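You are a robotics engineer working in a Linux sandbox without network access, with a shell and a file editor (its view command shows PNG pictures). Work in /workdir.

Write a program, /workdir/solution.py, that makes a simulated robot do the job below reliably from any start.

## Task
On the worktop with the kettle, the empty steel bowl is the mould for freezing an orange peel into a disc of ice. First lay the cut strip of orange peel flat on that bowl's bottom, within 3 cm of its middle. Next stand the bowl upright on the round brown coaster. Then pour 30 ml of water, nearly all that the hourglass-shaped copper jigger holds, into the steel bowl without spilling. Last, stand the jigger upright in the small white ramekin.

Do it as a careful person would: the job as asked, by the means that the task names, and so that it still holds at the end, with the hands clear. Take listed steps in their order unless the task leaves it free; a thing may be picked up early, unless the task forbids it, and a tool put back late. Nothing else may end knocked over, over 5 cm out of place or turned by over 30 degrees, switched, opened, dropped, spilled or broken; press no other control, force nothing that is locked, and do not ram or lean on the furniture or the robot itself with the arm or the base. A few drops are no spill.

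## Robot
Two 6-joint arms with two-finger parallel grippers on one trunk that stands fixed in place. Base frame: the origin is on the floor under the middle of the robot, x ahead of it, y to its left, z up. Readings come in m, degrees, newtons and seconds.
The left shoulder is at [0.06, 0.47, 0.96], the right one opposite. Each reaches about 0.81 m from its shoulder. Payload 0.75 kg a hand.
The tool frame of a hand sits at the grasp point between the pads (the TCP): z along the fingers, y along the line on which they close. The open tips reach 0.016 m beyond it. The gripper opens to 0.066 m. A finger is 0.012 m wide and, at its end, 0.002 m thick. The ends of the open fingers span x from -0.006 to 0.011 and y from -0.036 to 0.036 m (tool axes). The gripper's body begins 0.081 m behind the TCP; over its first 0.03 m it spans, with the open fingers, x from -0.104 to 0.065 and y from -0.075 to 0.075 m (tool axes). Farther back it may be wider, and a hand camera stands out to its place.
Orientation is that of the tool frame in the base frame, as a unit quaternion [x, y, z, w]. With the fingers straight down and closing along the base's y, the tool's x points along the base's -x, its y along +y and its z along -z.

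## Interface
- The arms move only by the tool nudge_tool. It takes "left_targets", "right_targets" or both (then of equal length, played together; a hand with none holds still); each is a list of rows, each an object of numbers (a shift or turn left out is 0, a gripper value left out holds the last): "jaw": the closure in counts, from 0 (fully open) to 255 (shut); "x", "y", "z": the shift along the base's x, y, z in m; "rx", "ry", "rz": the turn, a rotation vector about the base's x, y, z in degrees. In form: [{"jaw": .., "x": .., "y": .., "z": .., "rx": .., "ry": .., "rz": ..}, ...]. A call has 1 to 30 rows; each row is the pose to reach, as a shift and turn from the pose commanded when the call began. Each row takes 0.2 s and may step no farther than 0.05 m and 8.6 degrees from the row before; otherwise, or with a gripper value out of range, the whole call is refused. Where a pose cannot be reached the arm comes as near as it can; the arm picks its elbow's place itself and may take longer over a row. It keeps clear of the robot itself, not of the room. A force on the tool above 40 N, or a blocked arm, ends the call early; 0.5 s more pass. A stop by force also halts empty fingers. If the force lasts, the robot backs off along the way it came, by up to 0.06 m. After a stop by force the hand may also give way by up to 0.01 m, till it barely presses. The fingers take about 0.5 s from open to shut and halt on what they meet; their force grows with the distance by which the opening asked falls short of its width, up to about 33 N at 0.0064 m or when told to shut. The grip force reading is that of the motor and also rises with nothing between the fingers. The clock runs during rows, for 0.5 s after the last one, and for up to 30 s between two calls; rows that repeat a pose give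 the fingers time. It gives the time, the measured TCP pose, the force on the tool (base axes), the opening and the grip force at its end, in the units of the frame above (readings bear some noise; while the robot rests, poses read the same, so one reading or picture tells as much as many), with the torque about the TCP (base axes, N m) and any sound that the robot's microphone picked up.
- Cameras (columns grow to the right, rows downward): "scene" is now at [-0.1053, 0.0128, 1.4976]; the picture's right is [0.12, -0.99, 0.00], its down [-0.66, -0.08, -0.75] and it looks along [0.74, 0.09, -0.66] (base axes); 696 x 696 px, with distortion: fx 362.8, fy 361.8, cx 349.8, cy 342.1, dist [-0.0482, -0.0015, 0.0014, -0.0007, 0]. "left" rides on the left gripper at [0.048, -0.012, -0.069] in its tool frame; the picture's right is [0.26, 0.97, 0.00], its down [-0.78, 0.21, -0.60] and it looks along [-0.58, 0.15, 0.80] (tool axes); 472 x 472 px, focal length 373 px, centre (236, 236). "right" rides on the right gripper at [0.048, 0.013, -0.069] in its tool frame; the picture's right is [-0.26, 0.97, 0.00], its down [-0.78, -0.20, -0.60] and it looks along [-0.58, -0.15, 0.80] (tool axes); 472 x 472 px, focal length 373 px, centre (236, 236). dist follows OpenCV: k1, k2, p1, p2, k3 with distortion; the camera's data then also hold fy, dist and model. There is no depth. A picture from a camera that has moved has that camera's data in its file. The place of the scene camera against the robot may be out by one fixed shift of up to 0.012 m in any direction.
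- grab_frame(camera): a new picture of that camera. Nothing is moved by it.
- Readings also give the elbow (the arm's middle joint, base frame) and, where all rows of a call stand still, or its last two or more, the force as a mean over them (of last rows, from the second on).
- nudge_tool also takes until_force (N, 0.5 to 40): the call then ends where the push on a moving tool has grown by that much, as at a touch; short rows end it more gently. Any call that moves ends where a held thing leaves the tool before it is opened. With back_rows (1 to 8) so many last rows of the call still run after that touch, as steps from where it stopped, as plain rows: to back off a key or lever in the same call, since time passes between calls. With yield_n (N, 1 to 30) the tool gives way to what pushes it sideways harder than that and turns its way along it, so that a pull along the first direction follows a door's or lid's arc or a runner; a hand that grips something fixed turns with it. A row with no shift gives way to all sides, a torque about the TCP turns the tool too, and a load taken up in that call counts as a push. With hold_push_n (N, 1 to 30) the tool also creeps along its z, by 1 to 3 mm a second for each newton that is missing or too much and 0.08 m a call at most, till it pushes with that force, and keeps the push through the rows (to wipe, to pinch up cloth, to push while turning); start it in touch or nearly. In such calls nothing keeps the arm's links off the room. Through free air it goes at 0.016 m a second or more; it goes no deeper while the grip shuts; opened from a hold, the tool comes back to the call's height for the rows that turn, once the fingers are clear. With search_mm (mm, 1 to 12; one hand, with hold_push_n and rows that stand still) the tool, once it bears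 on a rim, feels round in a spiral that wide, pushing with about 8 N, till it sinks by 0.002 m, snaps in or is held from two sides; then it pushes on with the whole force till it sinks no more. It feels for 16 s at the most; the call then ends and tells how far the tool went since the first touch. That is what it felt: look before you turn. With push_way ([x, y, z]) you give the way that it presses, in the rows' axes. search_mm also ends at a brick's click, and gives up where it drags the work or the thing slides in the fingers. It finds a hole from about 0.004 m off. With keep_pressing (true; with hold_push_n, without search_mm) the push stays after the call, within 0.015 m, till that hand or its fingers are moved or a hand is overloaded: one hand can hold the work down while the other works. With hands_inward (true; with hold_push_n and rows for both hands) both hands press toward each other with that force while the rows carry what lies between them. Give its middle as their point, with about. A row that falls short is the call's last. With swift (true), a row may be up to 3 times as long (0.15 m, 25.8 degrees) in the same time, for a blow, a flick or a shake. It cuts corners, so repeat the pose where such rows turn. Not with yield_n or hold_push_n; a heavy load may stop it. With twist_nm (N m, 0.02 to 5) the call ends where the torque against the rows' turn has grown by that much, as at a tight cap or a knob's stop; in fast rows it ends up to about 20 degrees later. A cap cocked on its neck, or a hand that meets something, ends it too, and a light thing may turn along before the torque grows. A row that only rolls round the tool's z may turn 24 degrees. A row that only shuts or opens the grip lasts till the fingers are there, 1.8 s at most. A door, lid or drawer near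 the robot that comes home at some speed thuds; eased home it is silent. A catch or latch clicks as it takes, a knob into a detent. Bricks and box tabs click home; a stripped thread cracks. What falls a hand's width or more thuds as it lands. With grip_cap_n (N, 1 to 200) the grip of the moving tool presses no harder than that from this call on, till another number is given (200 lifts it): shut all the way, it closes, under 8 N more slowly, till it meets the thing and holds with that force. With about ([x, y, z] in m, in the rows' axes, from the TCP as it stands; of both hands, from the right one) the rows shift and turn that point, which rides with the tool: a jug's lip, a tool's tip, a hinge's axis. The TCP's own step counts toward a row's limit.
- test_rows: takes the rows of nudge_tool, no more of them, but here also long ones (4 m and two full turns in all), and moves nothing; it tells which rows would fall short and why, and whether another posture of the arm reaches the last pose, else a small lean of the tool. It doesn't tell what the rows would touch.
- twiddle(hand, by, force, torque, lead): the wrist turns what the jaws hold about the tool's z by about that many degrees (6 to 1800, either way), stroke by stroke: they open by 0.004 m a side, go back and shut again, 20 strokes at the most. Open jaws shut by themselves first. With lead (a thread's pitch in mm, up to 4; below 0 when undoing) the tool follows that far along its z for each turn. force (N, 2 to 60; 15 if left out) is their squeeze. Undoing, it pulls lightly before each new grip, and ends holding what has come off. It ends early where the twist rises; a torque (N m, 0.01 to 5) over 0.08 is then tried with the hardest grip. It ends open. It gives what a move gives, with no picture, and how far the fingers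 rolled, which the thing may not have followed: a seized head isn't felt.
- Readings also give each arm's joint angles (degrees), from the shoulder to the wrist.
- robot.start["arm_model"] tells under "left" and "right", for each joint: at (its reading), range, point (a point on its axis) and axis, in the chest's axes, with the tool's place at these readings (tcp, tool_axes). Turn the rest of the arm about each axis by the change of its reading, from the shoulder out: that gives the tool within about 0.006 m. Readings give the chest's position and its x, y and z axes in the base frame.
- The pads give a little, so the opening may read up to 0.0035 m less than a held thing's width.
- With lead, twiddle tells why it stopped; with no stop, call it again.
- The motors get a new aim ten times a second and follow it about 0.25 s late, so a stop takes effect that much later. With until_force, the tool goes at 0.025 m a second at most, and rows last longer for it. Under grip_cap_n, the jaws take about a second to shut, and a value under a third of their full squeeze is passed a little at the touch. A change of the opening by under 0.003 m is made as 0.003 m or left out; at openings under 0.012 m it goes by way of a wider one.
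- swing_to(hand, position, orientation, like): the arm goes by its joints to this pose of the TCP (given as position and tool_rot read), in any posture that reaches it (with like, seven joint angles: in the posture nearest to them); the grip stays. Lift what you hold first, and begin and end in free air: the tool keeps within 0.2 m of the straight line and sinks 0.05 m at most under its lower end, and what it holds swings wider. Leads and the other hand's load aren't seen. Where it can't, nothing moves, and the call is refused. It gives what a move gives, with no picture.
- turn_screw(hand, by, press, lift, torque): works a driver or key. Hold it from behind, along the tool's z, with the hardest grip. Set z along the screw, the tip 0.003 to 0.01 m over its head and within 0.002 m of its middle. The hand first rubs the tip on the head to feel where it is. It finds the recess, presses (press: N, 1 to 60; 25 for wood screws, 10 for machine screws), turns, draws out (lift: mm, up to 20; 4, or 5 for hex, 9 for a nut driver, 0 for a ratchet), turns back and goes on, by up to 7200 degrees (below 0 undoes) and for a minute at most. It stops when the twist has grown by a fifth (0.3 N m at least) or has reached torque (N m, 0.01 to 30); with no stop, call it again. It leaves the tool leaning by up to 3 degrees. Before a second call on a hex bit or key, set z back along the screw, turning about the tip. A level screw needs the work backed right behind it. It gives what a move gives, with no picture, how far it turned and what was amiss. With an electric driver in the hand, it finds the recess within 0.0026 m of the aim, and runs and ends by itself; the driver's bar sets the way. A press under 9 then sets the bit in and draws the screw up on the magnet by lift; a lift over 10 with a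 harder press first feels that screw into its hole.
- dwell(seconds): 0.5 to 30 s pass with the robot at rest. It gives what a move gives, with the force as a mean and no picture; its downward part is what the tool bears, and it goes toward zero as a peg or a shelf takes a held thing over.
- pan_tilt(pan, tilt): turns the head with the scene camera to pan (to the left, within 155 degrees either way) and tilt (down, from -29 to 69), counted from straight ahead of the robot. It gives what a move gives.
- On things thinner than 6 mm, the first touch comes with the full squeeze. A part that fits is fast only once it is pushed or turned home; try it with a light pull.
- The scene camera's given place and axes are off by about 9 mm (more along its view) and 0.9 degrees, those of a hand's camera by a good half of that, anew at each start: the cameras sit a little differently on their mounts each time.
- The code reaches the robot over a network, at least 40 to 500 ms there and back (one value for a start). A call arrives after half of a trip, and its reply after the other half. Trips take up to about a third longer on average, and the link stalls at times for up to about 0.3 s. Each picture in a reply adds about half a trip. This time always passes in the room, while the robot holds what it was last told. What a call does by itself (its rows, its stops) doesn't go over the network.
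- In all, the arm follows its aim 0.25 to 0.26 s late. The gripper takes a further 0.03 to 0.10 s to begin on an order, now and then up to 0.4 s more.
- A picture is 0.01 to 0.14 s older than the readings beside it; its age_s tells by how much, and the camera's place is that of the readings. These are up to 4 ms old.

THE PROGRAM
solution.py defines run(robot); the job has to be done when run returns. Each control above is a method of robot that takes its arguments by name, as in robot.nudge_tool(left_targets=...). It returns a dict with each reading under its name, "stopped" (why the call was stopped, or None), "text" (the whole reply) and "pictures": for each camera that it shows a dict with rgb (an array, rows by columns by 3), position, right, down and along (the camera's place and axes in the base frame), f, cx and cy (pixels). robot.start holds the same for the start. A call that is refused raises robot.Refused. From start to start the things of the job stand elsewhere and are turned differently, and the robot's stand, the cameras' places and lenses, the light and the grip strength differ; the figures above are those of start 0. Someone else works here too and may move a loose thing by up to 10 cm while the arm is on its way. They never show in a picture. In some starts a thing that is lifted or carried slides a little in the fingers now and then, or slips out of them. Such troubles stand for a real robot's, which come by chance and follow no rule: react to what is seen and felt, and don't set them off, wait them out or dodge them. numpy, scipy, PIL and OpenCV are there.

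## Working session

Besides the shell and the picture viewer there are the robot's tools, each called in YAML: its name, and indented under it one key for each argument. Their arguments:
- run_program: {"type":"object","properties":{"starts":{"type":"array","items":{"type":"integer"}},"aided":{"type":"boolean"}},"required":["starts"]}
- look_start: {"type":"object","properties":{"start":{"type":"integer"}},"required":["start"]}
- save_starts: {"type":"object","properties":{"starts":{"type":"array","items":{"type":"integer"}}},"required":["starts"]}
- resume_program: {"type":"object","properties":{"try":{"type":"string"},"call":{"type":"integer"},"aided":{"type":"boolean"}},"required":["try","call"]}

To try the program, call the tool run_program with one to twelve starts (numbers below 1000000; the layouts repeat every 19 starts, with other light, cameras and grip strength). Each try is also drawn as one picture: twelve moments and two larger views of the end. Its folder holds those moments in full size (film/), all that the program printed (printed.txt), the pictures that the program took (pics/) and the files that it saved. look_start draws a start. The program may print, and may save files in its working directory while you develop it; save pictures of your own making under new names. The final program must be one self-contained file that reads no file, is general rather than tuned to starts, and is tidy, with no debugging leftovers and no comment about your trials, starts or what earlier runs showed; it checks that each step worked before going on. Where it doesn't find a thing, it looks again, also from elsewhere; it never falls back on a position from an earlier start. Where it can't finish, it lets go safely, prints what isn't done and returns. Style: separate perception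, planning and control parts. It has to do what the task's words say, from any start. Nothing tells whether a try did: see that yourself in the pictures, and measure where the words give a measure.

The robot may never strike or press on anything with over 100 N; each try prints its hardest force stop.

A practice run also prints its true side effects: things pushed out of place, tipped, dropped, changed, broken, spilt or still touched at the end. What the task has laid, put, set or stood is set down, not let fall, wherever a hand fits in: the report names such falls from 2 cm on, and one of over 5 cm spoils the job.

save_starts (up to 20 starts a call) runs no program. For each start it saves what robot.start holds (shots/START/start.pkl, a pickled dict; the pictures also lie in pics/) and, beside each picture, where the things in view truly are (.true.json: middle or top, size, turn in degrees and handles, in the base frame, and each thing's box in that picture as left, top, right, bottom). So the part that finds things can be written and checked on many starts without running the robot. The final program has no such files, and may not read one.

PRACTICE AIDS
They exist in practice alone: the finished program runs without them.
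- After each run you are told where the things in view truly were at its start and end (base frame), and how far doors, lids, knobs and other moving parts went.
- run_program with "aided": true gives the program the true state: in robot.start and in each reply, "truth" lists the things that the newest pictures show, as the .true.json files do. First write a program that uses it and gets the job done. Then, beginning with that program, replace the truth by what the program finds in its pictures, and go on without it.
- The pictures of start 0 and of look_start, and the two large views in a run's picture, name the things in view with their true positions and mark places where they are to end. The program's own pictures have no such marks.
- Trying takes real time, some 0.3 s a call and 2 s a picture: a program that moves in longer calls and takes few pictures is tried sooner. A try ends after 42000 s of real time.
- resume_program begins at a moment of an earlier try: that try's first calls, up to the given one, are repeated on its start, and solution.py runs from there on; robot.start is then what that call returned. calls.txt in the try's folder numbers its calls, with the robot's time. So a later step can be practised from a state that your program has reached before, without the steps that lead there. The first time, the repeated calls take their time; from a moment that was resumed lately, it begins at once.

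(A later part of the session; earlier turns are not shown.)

View /workdir/pics/v.png

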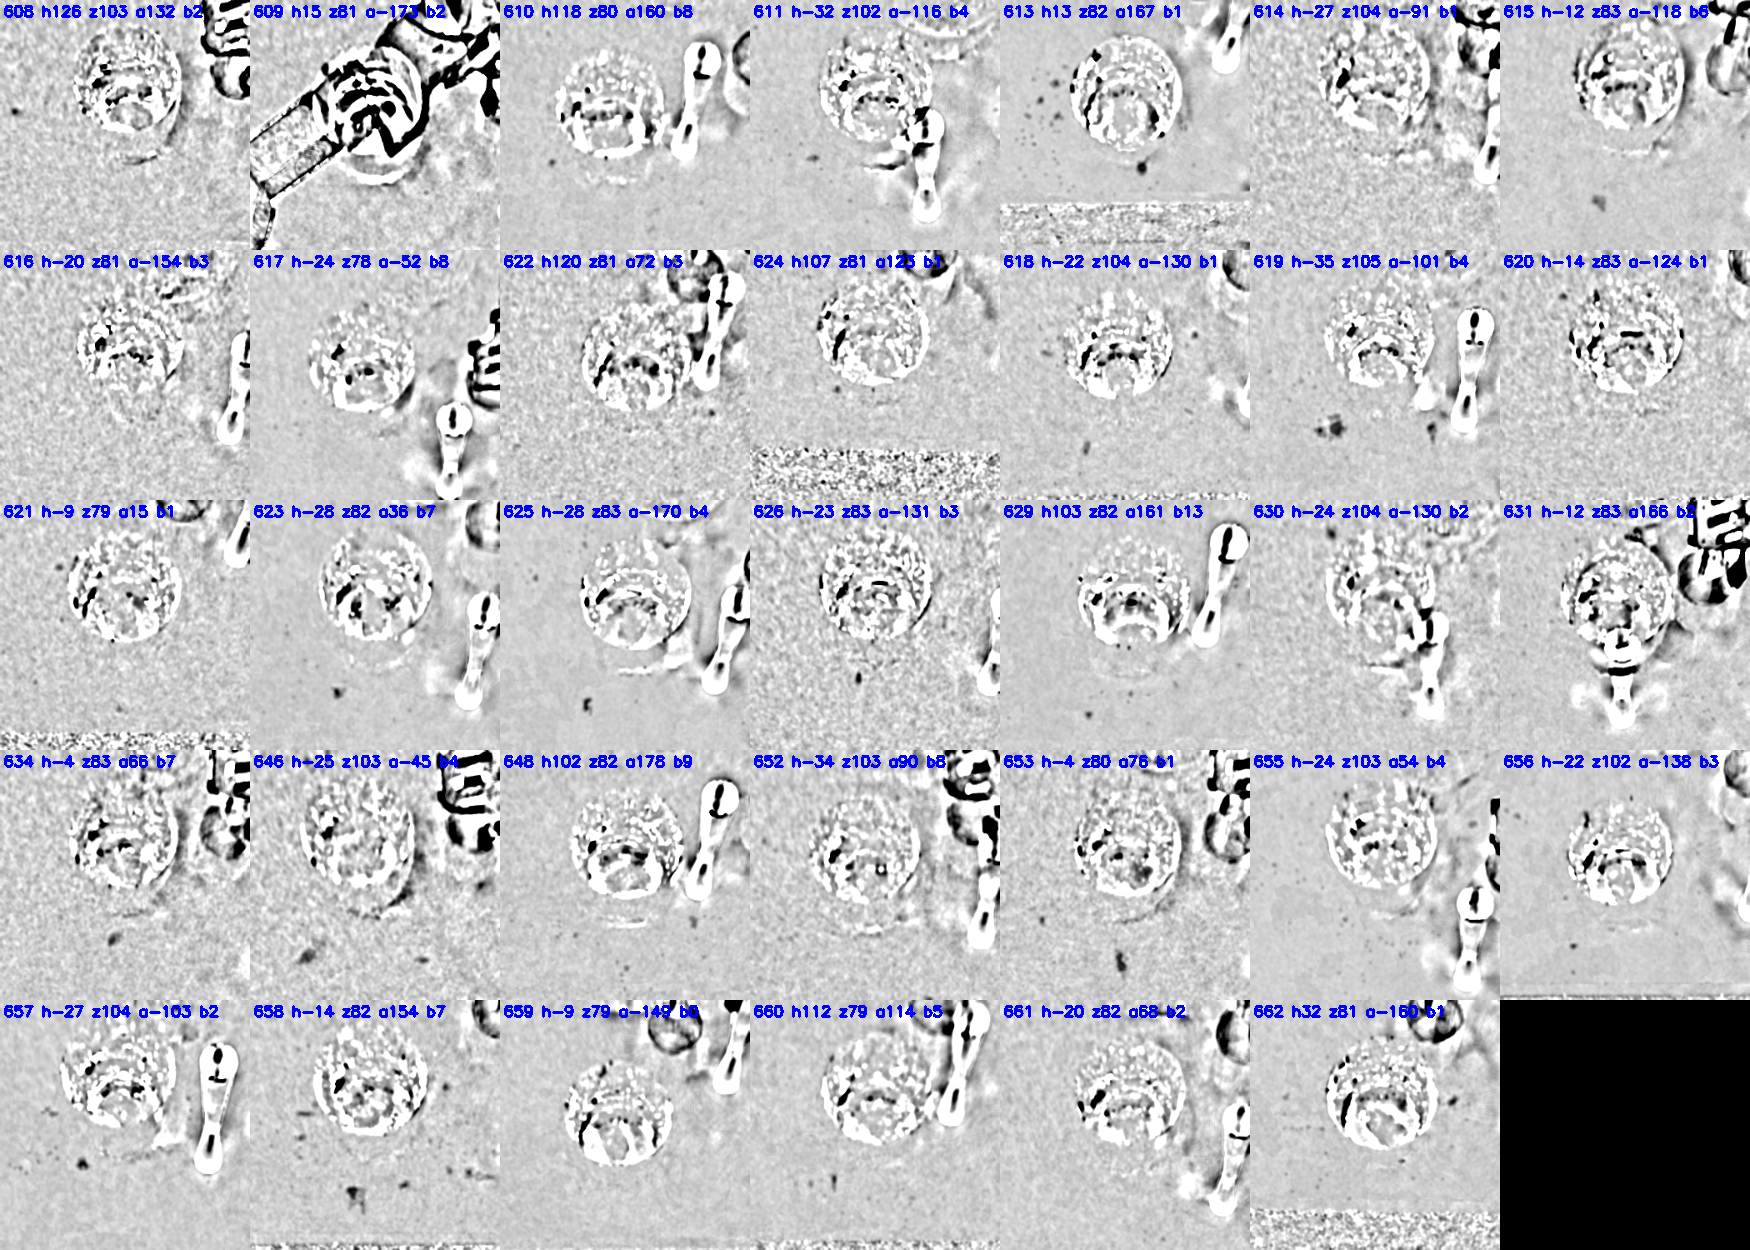

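```bash
cd /workdir && cat src/a_head.py src/e_arm.py
```

```text
"""Peel into the steel bowl, bowl onto the coaster, 30 ml from the jigger into the bowl, jigger into the ramekin.

The left hand moves the peel and the bowl; the jigger is worked by the hand that reaches it better.
Lengths are in m, angles in degrees and positions in the base frame, unless a docstring says otherwise.

Parts:  geometry -> perception (Picture, Shape, World, View, Eyes) -> planning (Planner)
        -> control (Link, Arm) -> the job (Job).
"""
import itertools
from collections import namedtuple
from contextlib import suppress

import cv2
import numpy as np
from scipy.ndimage import gaussian_filter1d, map_coordinates, maximum_filter
from scipy.optimize import least_squares
from scipy.spatial.transform import Rotation

TOP = 0.91              # height of the worktop
UP = np.array([0.0, 0.0, 1.0])
OPEN = 0.066            # widest opening of a gripper
TIP = 0.016             # the fingertips reach this far beyond the TCP


class Trouble(Exception):
    """A step cannot be finished."""


class Halted(Trouble):
    """The robot has ended a move early."""


# ======================================================================================================
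# Geometry
# ======================================================================================================

def unit(v):
    v = np.asarray(v, float)
    return v / np.maximum(np.linalg.norm(v, axis=-1, keepdims=True), 1e-12)


def turn(rotvec):
    """Rotation matrix of a rotation vector in degrees."""
    return Rotation.from_rotvec(rotvec, degrees=True).as_matrix()


def rotvec(matrix):
    return Rotation.from_matrix(matrix).as_rotvec(degrees=True)


def heading(v):
    return np.degrees(np.arctan2(v[1], v[0]))


def level(azimuth):
    """Level unit vector with that heading."""
    return np.array([np.cos(np.radians(azimuth)), np.sin(np.radians(azimuth)), 0.0])


def at_height(point, z):
    return np.array([point[0], point[1], z])


def gap(a, b):
    """Level distance of two points."""
    return float(np.hypot(a[0] - b[0], a[1] - b[1]))


def angle_between(a, b):
    return float(np.degrees(np.arccos(np.clip(unit(a) @ unit(b), -1, 1))))


def aligning(a, b):
    """The smallest rotation that takes direction a to direction b."""
    return turn(unit(np.cross(a, b)) * angle_between(a, b))


def pointing(azimuth, pitch):
    """Tool axes with the fingers along `azimuth`, `pitch` below level, and closing level."""
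    return about_z(azimuth) @ about_y(90 + pitch)


class Pose(namedtuple("Pose", "p R")):
    """A place p and axes R (as columns)."""

    def __matmul__(self, other):
        return Pose(self.p + self.R @ other.p, self.R @ other.R)

    def inverse(self):
        return Pose(-self.R.T @ self.p, self.R.T)

    def to_outer(self, points):
        return np.asarray(points) @ self.R.T + self.p

    def to_inner(self, points):
        return (np.asarray(points) - self.p) @ self.R

    def shifted(self, by):
        return Pose(self.p + by, self.R)

    def towards(self, other, part):
        return Pose(self.p + (other.p - self.p) * part, turn(rotvec(other.R @ self.R.T) * part) @ self.R)

    def apart(self, other):
        """Distance and angle to another pose."""
        return np.linalg.norm(other.p - self.p), np.linalg.norm(rotvec(other.R @ self.R.T))


def standing(foot):
    return Pose(np.asarray(foot, float), np.eye(3))


# ======================================================================================================
# The robot's build
# ======================================================================================================

SHOULDERS = {"left": np.array([0.06, 0.47, 0.96]), "right": np.array([0.06, -0.47, 0.96])}
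UPPER_ARM, FOREARM, HAND, ELBOW_SET = 0.3059, 0.3, 0.1997, 11.27
JOINT_RANGE = np.array([[-170, 170], [-100, 66], [28, 172], [-168, 168], [13, 123], [-170, 170]])


def about_y(angle):
    c, s = np.cos(np.radians(angle)), np.sin(np.radians(angle))
    return np.array([[c, 0, s], [0, 1, 0], [-s, 0, c]])


def about_z(angle):
    c, s = np.cos(np.radians(angle)), np.sin(np.radians(angle))
    return np.array([[c, -s, 0], [s, c, 0], [0, 0, 1]])


def arm_chain(side, q):
    """Elbow, wrist and tool pose at the six joint angles q."""
    swing = about_z(q[0])
    forearm = swing @ about_y(q[1] + q[2])
    tool = forearm @ about_z(q[3]) @ about_y(q[4]) @ about_z(q[5])
    elbow = SHOULDERS[side] + UPPER_ARM * (swing @ about_y(q[1] + ELBOW_SET))[:, 2]
    wrist = elbow + FOREARM * forearm[:, 2]
    return elbow, wrist, Pose(wrist + HAND * tool[:, 2], tool)


def tool_pose(side, q):
    return arm_chain(side, q)[2]


def joints_for(side, pose):
    """Joint angles with the elbow up; they lie outside JOINT_RANGE if the pose is out of reach."""
    wrist = pose.p - HAND * pose.R[:, 2] - SHOULDERS[side]
    bend = np.arccos(np.clip((wrist @ wrist - UPPER_ARM ** 2 - FOREARM ** 2) / (2 * UPPER_ARM * FOREARM), -1, 1))
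    lean = (np.arctan2(np.hypot(*wrist[:2]), wrist[2])
            - np.arctan2(FOREARM * np.sin(bend), UPPER_ARM + FOREARM * np.cos(bend)))
    swing, lean, bend = heading(wrist), np.degrees(lean), np.degrees(bend)
    rest = (about_z(swing) @ about_y(lean + bend)).T @ pose.R
    roll = heading(rest[:, 2])
    rest = about_z(-roll) @ rest
    return np.array([swing, lean - ELBOW_SET, bend + ELBOW_SET, roll,
                     heading([rest[2, 2], rest[0, 2]]), heading([rest[1, 1], rest[1, 0]])])


def joint_room(q):
    """Least angle by which the joints stay inside their range."""
    return float(np.minimum(q - JOINT_RANGE[:, 0], JOINT_RANGE[:, 1] - q).min())


def box_points(*ranges):
    return np.array(list(itertools.product(*(np.linspace(a, b, int((b - a) / 0.025) + 2) for a, b in ranges))))


GRIPPER_PARTS = [box_points((-0.03, 0.03), (-0.075, 0.075), (-0.111, -0.081)),      # rail
                 box_points((0.03, 0.068), (-0.033, 0.033), (-0.111, -0.062)),      # camera
                 box_points((-0.104, -0.03), (-0.03, 0.03), (-0.125, -0.081)),      # bracket
                 box_points((-0.04, 0.04), (-0.04, 0.04), (-0.21, -0.111))]         # motor


def finger_corners(width, side):
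    """Corners of one finger in the tool frame: four at its tip, then four at its root."""
    inner = side * width / 2
    tip = [(x, inner + side * t, TIP) for x in (0.0075, -0.002) for t in (0, 0.002)]
    root = [(0.0205, inner, -0.05), (0.0205, inner + side * 0.0305, -0.05),
            (-0.0164, inner, -0.05), (-0.0164, inner + side * 0.0305, -0.05)]
    return np.array(tip + root)


def finger_points(width):
    fingers = [finger_corners(width, side) for side in (-1, 1)]
    return np.vstack([c[:4] + (c[4:] - c[:4]) * part for c in fingers for part in np.linspace(0, 1.25, 8)])


def link_points(start, end):
    """Points that wrap one link of an arm."""
    corners = 0.028 * np.array(list(itertools.product((-1, 1), repeat=3)))
    return (np.linspace(start, end, 7)[:, None] + corners).reshape(-1, 3)


# ======================================================================================================
# Control
# ======================================================================================================

QUICK, BRISK, CALM, SLOW = 0.036, 0.026, 0.018, 0.007       # paces, in m a row
DEAD_BAND = np.array([0.12, 0.7, 0.35, 0.2, 0.3, 0.05])     # by so much a joint's aim must lead it against friction
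FINEST = np.array([0.07, 0.07, 0.08, 0.25, 0.2, 0.4])       # no joint is turned back for less than this
HELD_WIDTHS = {"bowl": (0.0009, 0.015), "jigger": (0.015, 0.042)}


def jaw_rows(widths):
    return [{"jaw": float(np.clip(255 * (1 - width / OPEN), 0, 255))} for width in widths]


class Link:
    """Calls the robot and keeps its newest readings."""

    def __init__(self, robot):
        self.robot, self.readings = robot, robot.start

    def call(self, control, **arguments):
        try:
            reply = getattr(self.robot, control)(**arguments)
        except self.robot.Refused as refusal:
            raise Trouble("%s was refused: %s" % (control, refusal))
        if "left_position" in reply:
            self.readings = reply
        return reply

    def picture(self, camera):
        return self.call("grab_frame", camera=camera)["pictures"][camera]

    def pose(self, side):
        return Pose(np.array(self.readings[side + "_position"]),
                    Rotation.from_quat(self.readings[side + "_tool_rot"]).as_matrix())

    def width(self, side):
        return self.readings[side + "_width"]


class Arm:
    """Moves one arm so that its true joint angles, as the World knows them, follow a path."""

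    def __init__(self, link, world, side):
        self.link, self.world, self.side = link, world, side
        self.planner = Planner(world, side)
        self.queued = []        # rows for the fingers that go before the next move
        self._start_afresh()

    def _start_afresh(self):
        self.aim = joints_for(self.side, self.link.pose(self.side))
        self.lead = np.zeros(6)

    @property
    def joints(self):
        return joints_for(self.side, self.link.pose(self.side)) + self.world.joint_errors(self.side)

    @property
    def pose(self):
        return tool_pose(self.side, self.joints)

    @property
    def width(self):
        return self.link.width(self.side)

    @property
    def load(self):
        return self.world.loads[self.side]

    @property
    def load_tilt(self):
        return angle_between((self.pose @ self.load.pose).R[:, 2], UP)

    def is_near(self, goal):
        return gap(self.pose.p, goal.p) < 0.018 and np.less(self.pose.apart(goal), (0.028, 12)).all()

    def _nudge(self, rows, **options):
        before, width = self.joints, self.width
        rows, self.queued = self.queued + rows, []
        reply = self.link.call("nudge_tool", **{self.side + "_targets": rows}, **options)
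        self.world.arm_moved(self.side, np.abs(self.joints - before).max())
        if self.load and self.load.name == "jigger":        # its cone parts the fingers as it slides down
            slide = np.clip((self.width - width) / JIGGER_TAPER, -0.001, SAG)
            self.world.loads[self.side] = Load("jigger", self.load.pose.shifted(-slide * self.load.pose.R[:, 2]))
        if reply["stopped"] or any("out of reach" in key for key in reply):
            self._start_afresh()
        if reply["stopped"]:
            raise Halted("the %s arm was stopped: %s" % (self.side, reply["stopped"]))

    def _aim_along(self, aims):
        """Sends joint aims as rows of tool poses."""
        steps = [self.aim]
        for aim in aims:
            distance, angle = tool_pose(self.side, steps[-1]).apart(tool_pose(self.side, aim))
            steps.extend(np.linspace(steps[-1], aim, int(max(distance / 0.044, angle / 7.5)) + 2)[1:])
        for first in range(1, len(steps), 30):
            origin, rows = tool_pose(self.side, self.aim), []
            for self.aim in steps[first:first + 30]:
                pose = tool_pose(self.side, self.aim)
                values = [*(pose.p - origin.p), *rotvec(pose.R @ origin.R.T)]
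                rows.append(dict(zip(("x", "y", "z", "rx", "ry", "rz"), map(float, values))))
            self._nudge(rows)

    def _pass_through(self, stations):
        """One row for each of these joint angles, with each joint led against its friction."""
        turning_point, aims = self.joints, []
        offset = self.aim - self.lead - turning_point
        for q in stations:
            moving = np.abs(q - turning_point) > FINEST
            self.lead = np.where(moving, np.sign(q - turning_point) * DEAD_BAND, self.lead)
            turning_point = np.where(moving, q, turning_point)
            aims.append(q + offset + self.lead)
        self._aim_along(aims)

    def follow(self, path, pace, stride=24):
        """Goes along a path of joint angles, and makes up for the lag after every `stride` rows."""
        poses = [tool_pose(self.side, q) for q in path]
        lengths = [max(distance, angle / 170, np.abs(change).max() / 260) + 1e-9 for (distance, angle), change in
                   zip((a.apart(b) for a, b in zip(poses, poses[1:])), np.diff(path, axis=0))]
        along = np.concatenate([[0], np.cumsum(lengths)])
        time = np.linspace(0, 1, int(along[-1] / pace) + 2)[1:]
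        eased = (time - 0.07 * np.sin(2 * np.pi * time)) * along[-1]
        stations = np.column_stack([np.interp(eased, along, column) for column in np.transpose(path)])
        for chunk in np.array_split(stations, -(-len(stations) // stride)):
            self._pass_through(chunk)

    def settle(self, goal, tolerance):
        for _ in range(7):
            distance, angle = self.pose.apart(goal)
            if distance < tolerance and angle < 0.4 + 400 * tolerance:
                return
            self.follow(self.planner.swept(self.joints, goal), SLOW)
        if self.pose.apart(goal)[0] > 0.008 + tolerance:
            raise Trouble("the %s arm does not get to its place" % self.side)

    def glide(self, goal, tolerance=0.0018, pace=SLOW):
        """A short straight move close to things."""
        path = self.planner.straight(self.joints, goal)
        if joint_room(path[-1]) < -8 or np.abs(np.diff(path, axis=0)).max() > 25:
            raise Trouble("the %s arm cannot reach that far" % self.side)
        self.follow(path, pace, stride=4)
        self.settle(goal, tolerance)

    def travel(self, goal, skip=()):
        """A move of any length round the things that are in the way."""
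        for leg in self.planner.route(self.joints, goal, self.width, self.load, skip):
            if np.abs(leg[-1] - self.joints).max() > 0.5:
                self.follow(np.vstack([self.joints, leg[1:]]), CALM if self.load else BRISK, 10)
                self.settle(tool_pose(self.side, leg[-1]), 0.006)

    def sweep(self, poses, pace, stride=24):
        """Straight moves through these poses, without a stop."""
        path = [self.joints]
        for pose in poses:
            path.extend(self.planner.straight(path[-1], pose)[1:])
        self.follow(np.array(path), pace, stride)

    def dash(self, goal):
        """Like travel, in one go and less exactly, for a hand that has nothing to spill."""
        if not self.is_near(goal):
            self.follow(np.vstack(self.planner.route(self.joints, goal, self.width, self.load)), QUICK)

    def lower(self, goal, beyond):
        """Feels down to `goal`, and up to `beyond` further; tells whether it met something, and then rests on it."""
        step, held_back, free_offset = 0.003, 0.0, self.aim - self.lead - self.joints
        here = Pose(at_height(goal.p, self.pose.p[2]), goal.R)
        for _ in range(60):
            z = here.p[2]
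            if z < goal.p[2] - beyond + 0.001:
                return False
            self._pass_through([joints_for(self.side, here.shifted(-UP * step))])
            here = self.pose        # no more steering from now on: a joint that turns back feels like a touch
            missing = step - (z - here.p[2])
            held_back = max(0.0, held_back + missing - 0.0007)
            if held_back == 0:
                free_offset = self.aim - self.lead - self.joints
            if held_back > np.interp(z - goal.p[2], (0.005, 0.015), (0.0035, 0.02)):     # joints stick at times
                break
        self.lead = np.zeros(6)
        self._aim_along([self.joints + free_offset])
        return True

    def set_jaws(self, width, force=200, step=OPEN):
        steps = max(1, int(abs(width - self.width) / step))
        self._nudge(jaw_rows([*np.linspace(self.width, width, steps + 1)[1:], width, width]), grip_cap_n=force)

    def open_and_sweep(self, widths, poses, pace):
        self.queued = jaw_rows(widths)
        self.sweep(poses, pace)
```

```bash
cd /workdir && cat src/b_see.py
```

```text
# ======================================================================================================
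# Perception: pictures and the shapes in them
# ======================================================================================================

class Lens:
    """Maps between camera axes (right, down, along) and pixels."""

    def __init__(self, data):
        self.focal = np.array([data["f"], data.get("fy", data["f"])])
        self.centre = np.array([data["cx"], data["cy"]]) - 0.5
        self.dist = np.asarray(data.get("dist", np.zeros(5)), float)

    def pixels(self, points):
        depth = np.maximum(points[..., 2], 1e-3)
        x, y = np.clip(points[..., 0] / depth, -2, 2), np.clip(points[..., 1] / depth, -2, 2)
        if self.dist.any():
            k1, k2, p1, p2, k3 = self.dist
            r2 = np.minimum(x * x + y * y, 2.5)
            gain = 1 + r2 * (k1 + r2 * (k2 + r2 * k3))
            x, y = (x * gain + 2 * p1 * x * y + p2 * (r2 + 2 * x * x),
                    y * gain + p1 * (r2 + 2 * y * y) + 2 * p2 * x * y)
        return np.stack([x, y], -1) * self.focal + self.centre

    def rays(self, pixels):
        flat = (np.asarray(pixels, float).reshape(-1, 1, 2) - self.centre) / self.focal
        flat = cv2.undistortPoints(flat, np.eye(3), self.dist)[:, 0]
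        return unit(np.column_stack([flat, np.ones(len(flat))]))


def band(x, low, high, soft):
    """1 between low and high, falling to 0 over `soft` outside."""
    return np.clip(np.minimum(x - low, high - x) / soft + 1, 0, 1)


class Picture:
    """One camera picture as white-balanced log channels, with the camera's best known pose."""

    def __init__(self, data):
        self.lens = Lens(data)
        self.camera = Pose(np.asarray(data["position"], float), Rotation.from_matrix(
            np.column_stack([data["right"], data["down"], data["along"]])).as_matrix())
        self.rgb = np.asarray(data["rgb"])
        log = np.log(cv2.GaussianBlur(self.rgb.astype(np.float32), (0, 0), 0.7) + 10)
        channels = np.dstack([log.mean(2), log[..., 0] - log[..., 1], log[..., 1] - log[..., 2]])
        pale = np.hypot(channels[..., 1], channels[..., 2]) < 0.4
        pale &= channels[..., 0] >= np.percentile(channels[..., 0][pale], 75)
        self.channels = channels - np.median(channels[pale], axis=0)
        self.hidden = np.zeros(self.rgb.shape[:2], np.uint8)
        self.materials = self._materials()
        self._edge_maps = {}

    def _materials(self):
        light, red, yellow = cv2.split(cv2.GaussianBlur(self.channels, (0, 0), 0.8))
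        chroma, hue = np.hypot(red, yellow), np.degrees(np.arctan2(yellow, red))
        return {
            "peel": band(chroma, 0.36, 3, 0.12) * band(hue, 69, 95, 4) * band(light, -2, 1, 0.2),
            "cork": band(chroma, 0.26, 0.65, 0.12) * band(hue, 47, 64, 8) * band(light, -1.2, 0, 0.3),
            "copper": band(chroma, 0.18, 0.7, 0.1) * band(hue, 15, 42, 8),
            "fruit": band(chroma, 0.75, 3, 0.15) * band(hue, 35, 66, 4) * band(light, -1.3, 1, 0.2),
            "steel": band(chroma, 0, 0.25, 0.15) * band(light, -4, -0.4, 0.25),
            "china": band(chroma, 0, 0.09, 0.06) * band(light, -0.6, 0.15, 0.2),
            "black": band(chroma, 0, 0.25, 0.15) * band(light, -4, -1.1, 0.3),
        }

    def project(self, points):
        return self.lens.pixels(self.camera.to_inner(points))

    def on_level(self, pixels, z):
        """Where the rays through these pixels meet the level plane at height z."""
        rays = self.lens.rays(pixels) @ self.camera.R.T
        return self.camera.p + rays * ((z - self.camera.p[2]) / np.minimum(rays[:, 2:], -1e-3))

    def pixels_per_metre(self, point):
        return self.lens.focal[0] / max(self.camera.to_inner(point)[2], 0.03)

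    def hide(self, pixels, margin):
        """Marks the convex hull of these pixels as covered by something else."""
        hull = cv2.convexHull(np.round(pixels).astype(np.int32))
        cv2.fillConvexPoly(self.hidden, hull, 1)
        cv2.polylines(self.hidden, [hull], True, 1, int(2 * margin + 1))

    def look_up(self, image, pixels):
        """Values of an image of any size at these pixels of the picture."""
        zoom = image.shape[1] / self.rgb.shape[1]
        at = ((pixels + 0.5) * zoom).astype(int)
        return image[np.clip(at[..., 1], 0, image.shape[0] - 1), np.clip(at[..., 0], 0, image.shape[1] - 1)]

    def shows(self, pixels):
        inside = ((pixels > 2) & (pixels < np.array(self.rgb.shape[1::-1]) - 3)).all(-1)
        return inside & (self.look_up(self.hidden, pixels) == 0)

    def edge_map(self, zoom, weights, faint):
        """Edge directions as doubled-angle vectors, of length near 1 where the contrast is over `faint`."""
        key = (round(zoom, 1), weights, faint)
        if key not in self._edge_maps:
            small = cv2.resize(self.channels * np.float32(weights), None, fx=key[0], fy=key[0],
                               interpolation=cv2.INTER_AREA)
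            gx, gy = (cv2.Sobel(small, cv2.CV_32F, dx, 1 - dx) / 4 for dx in (1, 0))
            xx, yy, xy = (gx * gx).sum(2), (gy * gy).sum(2), (gx * gy).sum(2)
            doubled = np.dstack([xx - yy, 2 * xy]) / (xx + yy + faint ** 2)[..., None]
            self._edge_maps[key] = cv2.GaussianBlur(doubled, (0, 0), 0.9)
        return self._edge_maps[key]

    def edges_near(self, pixels, normals, reach, weights, faint):
        """Offset along each normal to the clearest edge within `reach` pixels, and whether there is one."""
        steps = np.arange(-reach - 1.0, reach + 1.01, 0.5)
        sideways = np.linspace(-1, 1, 5) * (1.5 + reach / 6)
        tangents = normals[:, ::-1] * [-1, 1]
        at = (pixels[:, None, None] + steps[:, None, None] * normals[:, None, None]
              + sideways[:, None] * tangents[:, None, None])
        strength = 0
        for channel, weight in enumerate(weights):
            if weight:
                profile = map_coordinates(self.channels[..., channel], [at[..., 1], at[..., 0]],
                                          order=1, mode="nearest").mean(2)
                strength = strength + (weight * (profile[:, 4:] - profile[:, :-4])) ** 2
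        strength, steps = np.sqrt(strength), steps[2:-2]
        peak = (strength[:, 1:-1] >= strength[:, :-2]) & (strength[:, 1:-1] > strength[:, 2:])
        merit = peak * np.sqrt(strength[:, 1:-1]) * np.exp(-0.5 * (steps[1:-1] / reach) ** 2)
        best, rows = merit.argmax(1) + 1, np.arange(len(pixels))
        before, here, after = (strength[rows, best + k] for k in (-1, 0, 1))
        offsets = steps[best] + 0.25 * (after - before) / np.maximum(2 * here - before - after, 1e-6)
        return offsets, (merit.max(1) > 0) & (here > faint) & (np.abs(offsets) <= reach)


class Shape:
    """A thing that is round about its own z axis, with its origin in the middle of its foot.

    profile: (height, radius) from foot to top.  rings: (height, radius) of circles that show as edges.
    sides: height ranges whose outline shows as an edge.  probes: (height, radius) of circles on which
    `material` is seen.  weights: of the picture's channels for its edges.  grain: step of a search.
    """

    def __init__(self, profile, rings, sides, probes, material, weights, faint, grain):
        self.heights, self.radii = np.array(profile).T
        self.rings, self.sides, self.probes = rings, sides, probes
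        self.material, self.weights, self.faint, self.grain = material, weights, faint, grain
        self.height, self.radius = self.heights[-1], self.radii.max()

    def radius_at(self, height):
        return np.interp(height, self.heights, self.radii)

    @staticmethod
    def circle(height, radius, count):
        angles = np.linspace(0, 2 * np.pi, count, endpoint=False)
        return np.column_stack([radius * np.cos(angles), radius * np.sin(angles), np.full(count, height)])

    def surface(self, count=12):
        return np.vstack([self.circle(h, r, count) for h, r in zip(self.heights, self.radii)])

    def _unhidden(self, points, eye):
        way = unit(eye - points)[:, None] * np.linspace(0.004, 0.13, 33)[:, None] + points[:, None]
        within = np.hypot(way[..., 0], way[..., 1]) < self.radius_at(way[..., 2]) - 0.0008
        return ~(within & (way[..., 2] > 0) & (way[..., 2] < self.height)).any(1)

    def outline(self, eye, spacing):
        """Points and tangents of the edges that are seen from `eye`, all in the thing's own frame."""
        points, tangents = [], []
        for height, radius in self.rings:
            ring = self.circle(height, radius, int(2 * np.pi * radius / spacing))
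            points.append(ring)
            tangents.append(np.cross(UP, ring) / radius)
        for (low, high), side in itertools.product(self.sides, (-1, 1)):
            h = np.arange(low, high, spacing * 0.6)
            r = self.radius_at(h)
            slope = (self.radius_at(h + 1e-4) - r) / 1e-4
            cosine = (r - slope * (h - eye[2])) / np.hypot(*eye[:2])
            angle = np.arctan2(eye[1], eye[0]) + side * np.arccos(np.clip(cosine, -1, 1))
            x, y, real = np.cos(angle), np.sin(angle), np.abs(cosine) < 0.95
            points.append(np.column_stack([r * x, r * y, h])[real])
            tangents.append(unit(np.column_stack([slope * x, slope * y, np.ones(len(h))]))[real])
        points, tangents = np.vstack(points), np.vstack(tangents)
        seen = self._unhidden(points, eye)
        return points[seen], tangents[seen]

    def probe_points(self):
        return np.vstack([self.circle(h, r, 12) for h, r in self.probes])


SHAPES = {
    "bowl": Shape([(0, 0.045), (0.008, 0.062), (0.022, 0.074), (0.04, 0.079), (0.055, 0.081)],
                  rings=[(0.055, 0.081)], sides=[], probes=[(0.055, 0.072), (0.055, 0.045)],
                  material="steel", weights=(1, 0, 0), faint=0.09, grain=0.005),
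    "coaster": Shape([(0, 0.05), (0.006, 0.05)], rings=[(0.004, 0.05)], sides=[],
                     probes=[(0.006, 0.042), (0.006, 0.022)],
                     material="cork", weights=(0.4, 2, 2), faint=0.15, grain=0.004),
    "ramekin": Shape([(0, 0.041), (0.04, 0.0443), (0.046, 0.0448)],
                     rings=[(0.046, 0.041), (0.045, 0.0448), (0.001, 0.041)], sides=[(0.006, 0.04)],
                     probes=[(0.046, 0.03), (0.02, 0.035)],
                     material="china", weights=(1, 0, 0), faint=0.03, grain=0.003),
    "jigger": Shape([(0, 0.0195), (0.0467, 0.0107), (0.0507, 0.0107), (0.121, 0.0225)],
                    rings=[(0.121, 0.0225), (0, 0.0195)], sides=[(0.003, 0.044), (0.054, 0.119)],
                    probes=[(0.012, 0.013), (0.03, 0.01), (0.065, 0.01), (0.085, 0.012)],
                    material="copper", weights=(0.6, 2, 2), faint=0.12, grain=0.003),
    "kettle": Shape([(0, 0.0895), (0.02, 0.0895), (0.021, 0.078), (0.06, 0.076), (0.215, 0.06)],
                    rings=[(0.001, 0.0895), (0.215, 0.06)], sides=[(0.07, 0.19)], probes=[(0.012, 0.086), (0.218, 0.03)],
                    material="black", weights=(1, 0, 0), faint=0.15, grain=0.008),
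}
FLOORS = {"bowl": 0.003, "coaster": 0.006, "ramekin": 0.008}     # height at which they bear other things

Sighting = namedtuple("Sighting", "pose middle covariance quality share")


def projected_edges(picture, points, tangents):
    pixels = picture.project(points)
    along = unit(picture.project(points + 0.0005 * tangents) - pixels)
    return pixels, along[..., ::-1] * [1, -1]


def material_share(picture, shape, points):
    pixels = picture.project(points)
    shown = picture.shows(pixels)
    share = (picture.look_up(picture.materials[shape.material], pixels) * shown).sum(-1)
    return np.minimum(1, 1.6 * share / np.maximum(shown.sum(-1), 3))


def likely_feet(picture, shape, foot, reach, lifts, count):
    """The places within `reach` of `foot` at which the standing shape matches best, as (merit, foot)."""
    points, tangents = shape.outline(picture.camera.p - foot, 0.2 * shape.radius)
    axis = np.arange(-reach, reach + 1e-6, shape.grain)
    feet = foot + np.stack(np.meshgrid(axis, axis, lifts, indexing="ij"), -1)
    colour = material_share(picture, shape, feet[..., None, :] + shape.probe_points()[::2])
    hopeful = colour > 0.4
    if not hopeful.any():
        return []
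    pixels, normals = projected_edges(picture, feet[hopeful][:, None] + points, tangents)
    zoom = np.clip(1.6 / (shape.grain * picture.pixels_per_metre(foot)), 0.1, 1)
    edges = picture.look_up(picture.edge_map(zoom, shape.weights, shape.faint), pixels)
    x, y = normals[..., 0], normals[..., 1]
    shown = picture.shows(pixels)
    agreement = ((edges[..., 0] * (x * x - y * y) + edges[..., 1] * 2 * x * y) * shown).sum(1)
    merit = np.zeros(colour.shape)
    merit[hopeful] = colour[hopeful] * agreement / (shown.sum(1) + 0.2 * len(points))
    peaks = (merit == maximum_filter(merit, (5, 5, 2 * len(lifts)))) & (merit > 0.08)
    return sorted(zip(merit[peaks], feet[peaks]), key=lambda pair: -pair[0])[:count]


def fit_shape(picture, shape, start, slack, reach):
    """Moves the shape from pose `start` onto the picture's edges that lie within `reach` (m) of its own.

    slack: how far it may shift (3 values) and tilt (2 values, about its own x and y).  The Sighting tells
    the pose, the middle of the edges with its covariance, how well they match and what share is in view.
    """
    def moved(change):
        change = change * slack
        pivot = UP * shape.height / 2
        tilt = start.R @ turn([change[3], change[4], 0])
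        return Pose(start.to_outer(pivot) + change[:3] - tilt @ pivot, tilt)

    slack, change = np.asarray(slack, float), np.zeros(5)
    scale = picture.pixels_per_metre(start.to_outer(UP * shape.height / 2))
    fine = max(2.0, 0.0012 * scale)
    for window in np.geomspace(max(reach * scale, 1.5 * fine), fine, 5):
        pose = moved(change)
        points, tangents = shape.outline(pose.to_inner(picture.camera.p), max(0.06 * shape.radius, 2.5 / scale))
        pixels, normals = projected_edges(picture, pose.to_outer(points), tangents @ pose.R.T)
        shown = picture.shows(pixels)
        offsets, found = picture.edges_near(pixels, normals, window, shape.weights, shape.faint)
        used = shown & found
        if used.sum() < 12:
            return None
        targets = (pixels + normals * offsets[:, None])[used]
        noise = max(0.3 * window, 0.6)

        def misses(trial):
            return ((picture.project(moved(trial).to_outer(points[used])) - targets) * normals[used]).sum(1)

        for _ in range(3):
            miss = misses(change)
            slopes = np.column_stack([(misses(change + 1e-3 * e) - miss) / 1e-3 for e in np.eye(5)])
            trust = min(1, 16 / len(points)) / noise ** 2 / (1 + (miss / noise) ** 2)
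            stiffness = (slopes.T * trust) @ slopes + np.eye(5)
            change = change - np.linalg.solve(stiffness, (slopes.T * trust) @ miss + change)
    pose = moved(change)
    matched = np.exp(-0.5 * (misses(change) / (0.5 * fine)) ** 2).sum() / shown.sum()
    quality = matched * material_share(picture, shape, pose.to_outer(shape.probe_points()))
    covariance = (np.linalg.inv(stiffness) * np.outer(slack, slack))[:3, :3]
    return Sighting(pose, points[used, 2].mean(), covariance, float(quality), shown.mean())


def find_shape(picture, shape, feet, reach, lifts=(0.0,)):
    """The best Sighting of the standing shape within `reach` of any of `feet`, or None."""
    guesses = [guess for foot in feet for guess in likely_feet(picture, shape, foot, reach, lifts, 3)]
    best, best_merit = None, 0
    for merit, foot in sorted(guesses, key=lambda pair: -pair[0])[:3]:
        seen = fit_shape(picture, shape, standing(foot), [0.03, 0.03, 0.02, 1.5, 1.5], 1.3 * shape.grain)
        if seen and merit * seen.quality > best_merit:
            best, best_merit = seen, merit * seen.quality
    return best and (best, best_merit)


def straight_edges(picture):
    """Long straight edges as normals of their planes through the camera, mid rays and lengths in pixels."""
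    grey = cv2.cvtColor(picture.rgb, cv2.COLOR_RGB2GRAY)
    grey = np.clip(grey * (200 / max(np.percentile(grey, 85), 40)), 0, 255).astype(np.uint8)
    found = cv2.createLineSegmentDetector().detect(grey)[0]
    ends = np.zeros((0, 2, 2)) if found is None else found.reshape(-1, 2, 2).astype(float)
    lengths = np.linalg.norm(ends[:, 0] - ends[:, 1], axis=1)
    keep = (lengths > 25) & picture.shows(ends.mean(1))
    keep &= picture.shows(0.85 * ends + 0.15 * ends[:, ::-1]).all(1)
    if not keep.any():
        return np.zeros((0, 3)), np.zeros((0, 3)), np.zeros(0)
    first, last = picture.lens.rays(ends[keep, 0]), picture.lens.rays(ends[keep, 1])
    return unit(np.cross(first, last)), unit(first + last), lengths[keep]


def locate_fingers(picture, width):
    """Shift by which the fingertips lie off their place, for a picture posed in the tool frame, or None."""
    points, tangents = [], []
    for side in (-1, 1):
        corner = finger_corners(width, side)
        for a, b, end, count in ((1, 5, 0.35, 10), (0, 2, 0.88, 6), (2, 6, 0.75, 14)):
            part = np.linspace(0.12 * end, end, count)[:, None]
            points.append(corner[a] + (corner[b] - corner[a]) * part)
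            tangents.append(np.tile(unit(corner[b] - corner[a]), (count, 1)))
    points, tangents = np.vstack(points), np.vstack(tangents)
    across = np.arange(-0.018, 0.0181, 0.001)
    grid = np.stack(np.meshgrid(across, across, np.arange(-0.03, 0.0301, 0.003)), -1).reshape(-1, 3)
    grid = grid @ picture.camera.R.T
    pixels, normals = projected_edges(picture, points + grid[:, None], tangents)
    edges = picture.look_up(picture.edge_map(0.3, (1, 0, 0), 0.3), pixels) * picture.shows(pixels)[..., None]
    x, y = normals[..., 0], normals[..., 1]
    change = np.append(grid[(edges[..., 0] * (x * x - y * y) + edges[..., 1] * 2 * x * y).sum(1).argmax()], [0, 0, 0])

    def moved(trial):
        return (points - UP * TIP) @ turn(trial[3:]).T + UP * TIP + trial[:3]

    def misses(trial):
        return ((picture.project(moved(trial)) - targets) * normals).sum(1) * (found & shown)

    for window in (10, 7, 5, 3):
        pixels, normals = projected_edges(picture, moved(change), tangents)
        offsets, found = picture.edges_near(pixels, normals, window, (1, 0, 0), 0.3)
        targets, shown = pixels + normals * offsets[:, None], picture.shows(pixels)
        change = least_squares(lambda trial: np.append(misses(trial), 0.5 * trial[3:]), change, loss="soft_l1",
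                               f_scale=window / 4, x_scale=[1e-3] * 3 + [1] * 3).x
    matched = (found & shown & (np.abs(misses(change)) < 1.2)).reshape(2, -1).sum(1)
    return change[:3] if matched.min() > 6 and matched.sum() > 0.6 * shown.sum() else None


Patch = namedtuple("Patch", "middle outline whole")


def find_patches(picture, material, z):
    """The patches of a material as convex outlines on the level z, with their areas, largest first."""
    mask = ((picture.materials[material] > 0.5) & (picture.hidden == 0)).astype(np.uint8)
    labels = cv2.connectedComponents(mask)[1]
    for label in 1 + np.flatnonzero(np.bincount(labels.ravel())[1:] > 30):
        red = picture.rgb[..., 0][labels == label]
        mask[labels == label] = red > 0.6 * np.percentile(red, 80)      # leaves out a mirror image in steel
    mask = cv2.morphologyEx(mask, cv2.MORPH_CLOSE, np.ones((3, 3), np.uint8))
    patches = []
    for contour in cv2.findContours(mask, cv2.RETR_EXTERNAL, cv2.CHAIN_APPROX_NONE)[0]:
        if len(contour) < 20:
            continue
        outline = picture.on_level(cv2.convexHull(contour)[:, 0], z)
        moments = cv2.moments(np.float32(1000 * outline[:, :2]))
        if moments["m00"] > 0:
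            middle = np.array([moments["m10"], moments["m01"]]) / moments["m00"] / 1000
            fringe = contour + 3 * np.array([[1, 0], [-1, 0], [0, 1], [0, -1]])
            whole = picture.shows(fringe).all(1).mean() > 0.93
            patches.append((moments["m00"] / 1e6, Patch(at_height(middle, z), outline, whole)))
    return sorted(patches, key=lambda pair: -pair[0])


def long_axis(patch):
    """Heading across which a patch is narrowest, towards its more pointed end, and its width there."""
    headings = np.arange(-90, 90, 2.0)
    widths = np.array([np.ptp(patch.outline @ level(h + 90)) for h in headings])
    axis = headings[gaussian_filter1d(widths, 4, mode="wrap").argmin()]
    along = (patch.outline - patch.middle) @ level(axis)
    return axis + 180 * (along.max() < -along.min()), widths.min()


def share_around(picture, patch, scale, material):
    """Share of a material along the outline of a patch, when that is scaled about its middle."""
    pixels = picture.project(patch.middle + scale * (patch.outline - patch.middle))
    return picture.look_up(picture.materials[material], pixels).mean()


def peel_patches(picture, near, reach):
    """The Patches within `reach` of the point `near` that look like the peel."""
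    for area, patch in find_patches(picture, "peel", near[2]):
        length = 2 * np.linalg.norm(patch.outline - patch.middle, axis=1).max()
        if (0.0016 < area < 0.0036 and length < 0.095 and gap(patch.middle, near) < reach
                and long_axis(patch)[1] > 0.034 and share_around(picture, patch, 1.3, "fruit") < 0.15):
            yield patch


def dark_borders(picture, z):
    """Points of the level z that border on large dark areas."""
    dark = np.uint8((picture.channels[..., 0] < -0.65) & (picture.hidden == 0))
    dark = cv2.morphologyEx(dark, cv2.MORPH_OPEN, np.ones((15, 15), np.uint8))
    pixels = np.argwhere(dark > cv2.erode(dark, None))[::4, ::-1]
    return picture.on_level(pixels, z) if len(pixels) else np.zeros((0, 3))


JIGGER_BOTTOM, JIGGER_WALL = 0.0507, 0.0007


def water_height(picture, pose, lowest, highest):
    """Height of the water in the jigger at `pose` above its foot, or None if no clear line is seen in that range."""
    shape, eye = SHAPES["jigger"], pose.to_inner(picture.camera.p)
    away = np.array([level(heading(-eye) + a) for a in np.linspace(-65, 65, 40)])
    heights = np.arange(0.088, 0.1195, 0.00025)
    rings = (shape.radius_at(heights) - JIGGER_WALL)[:, None, None] * away + heights[:, None, None] * UP
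    pixels = picture.project(pose.to_outer(rings))
    wall = np.dstack([map_coordinates(picture.channels[..., k], [pixels[..., 1], pixels[..., 0]], order=1)
                      for k in range(3)])
    step = np.linalg.norm(gaussian_filter1d(wall, 1.5, axis=0, order=1), axis=2)
    line = np.sqrt(step).mean(1)
    best = np.where((heights > lowest) & (heights < highest), line, 0).argmax()
    peak = line[best] == line[best - 3:best + 4].max()
    return heights[best] if peak and line[best] > 1.3 * np.median(line) else None
```

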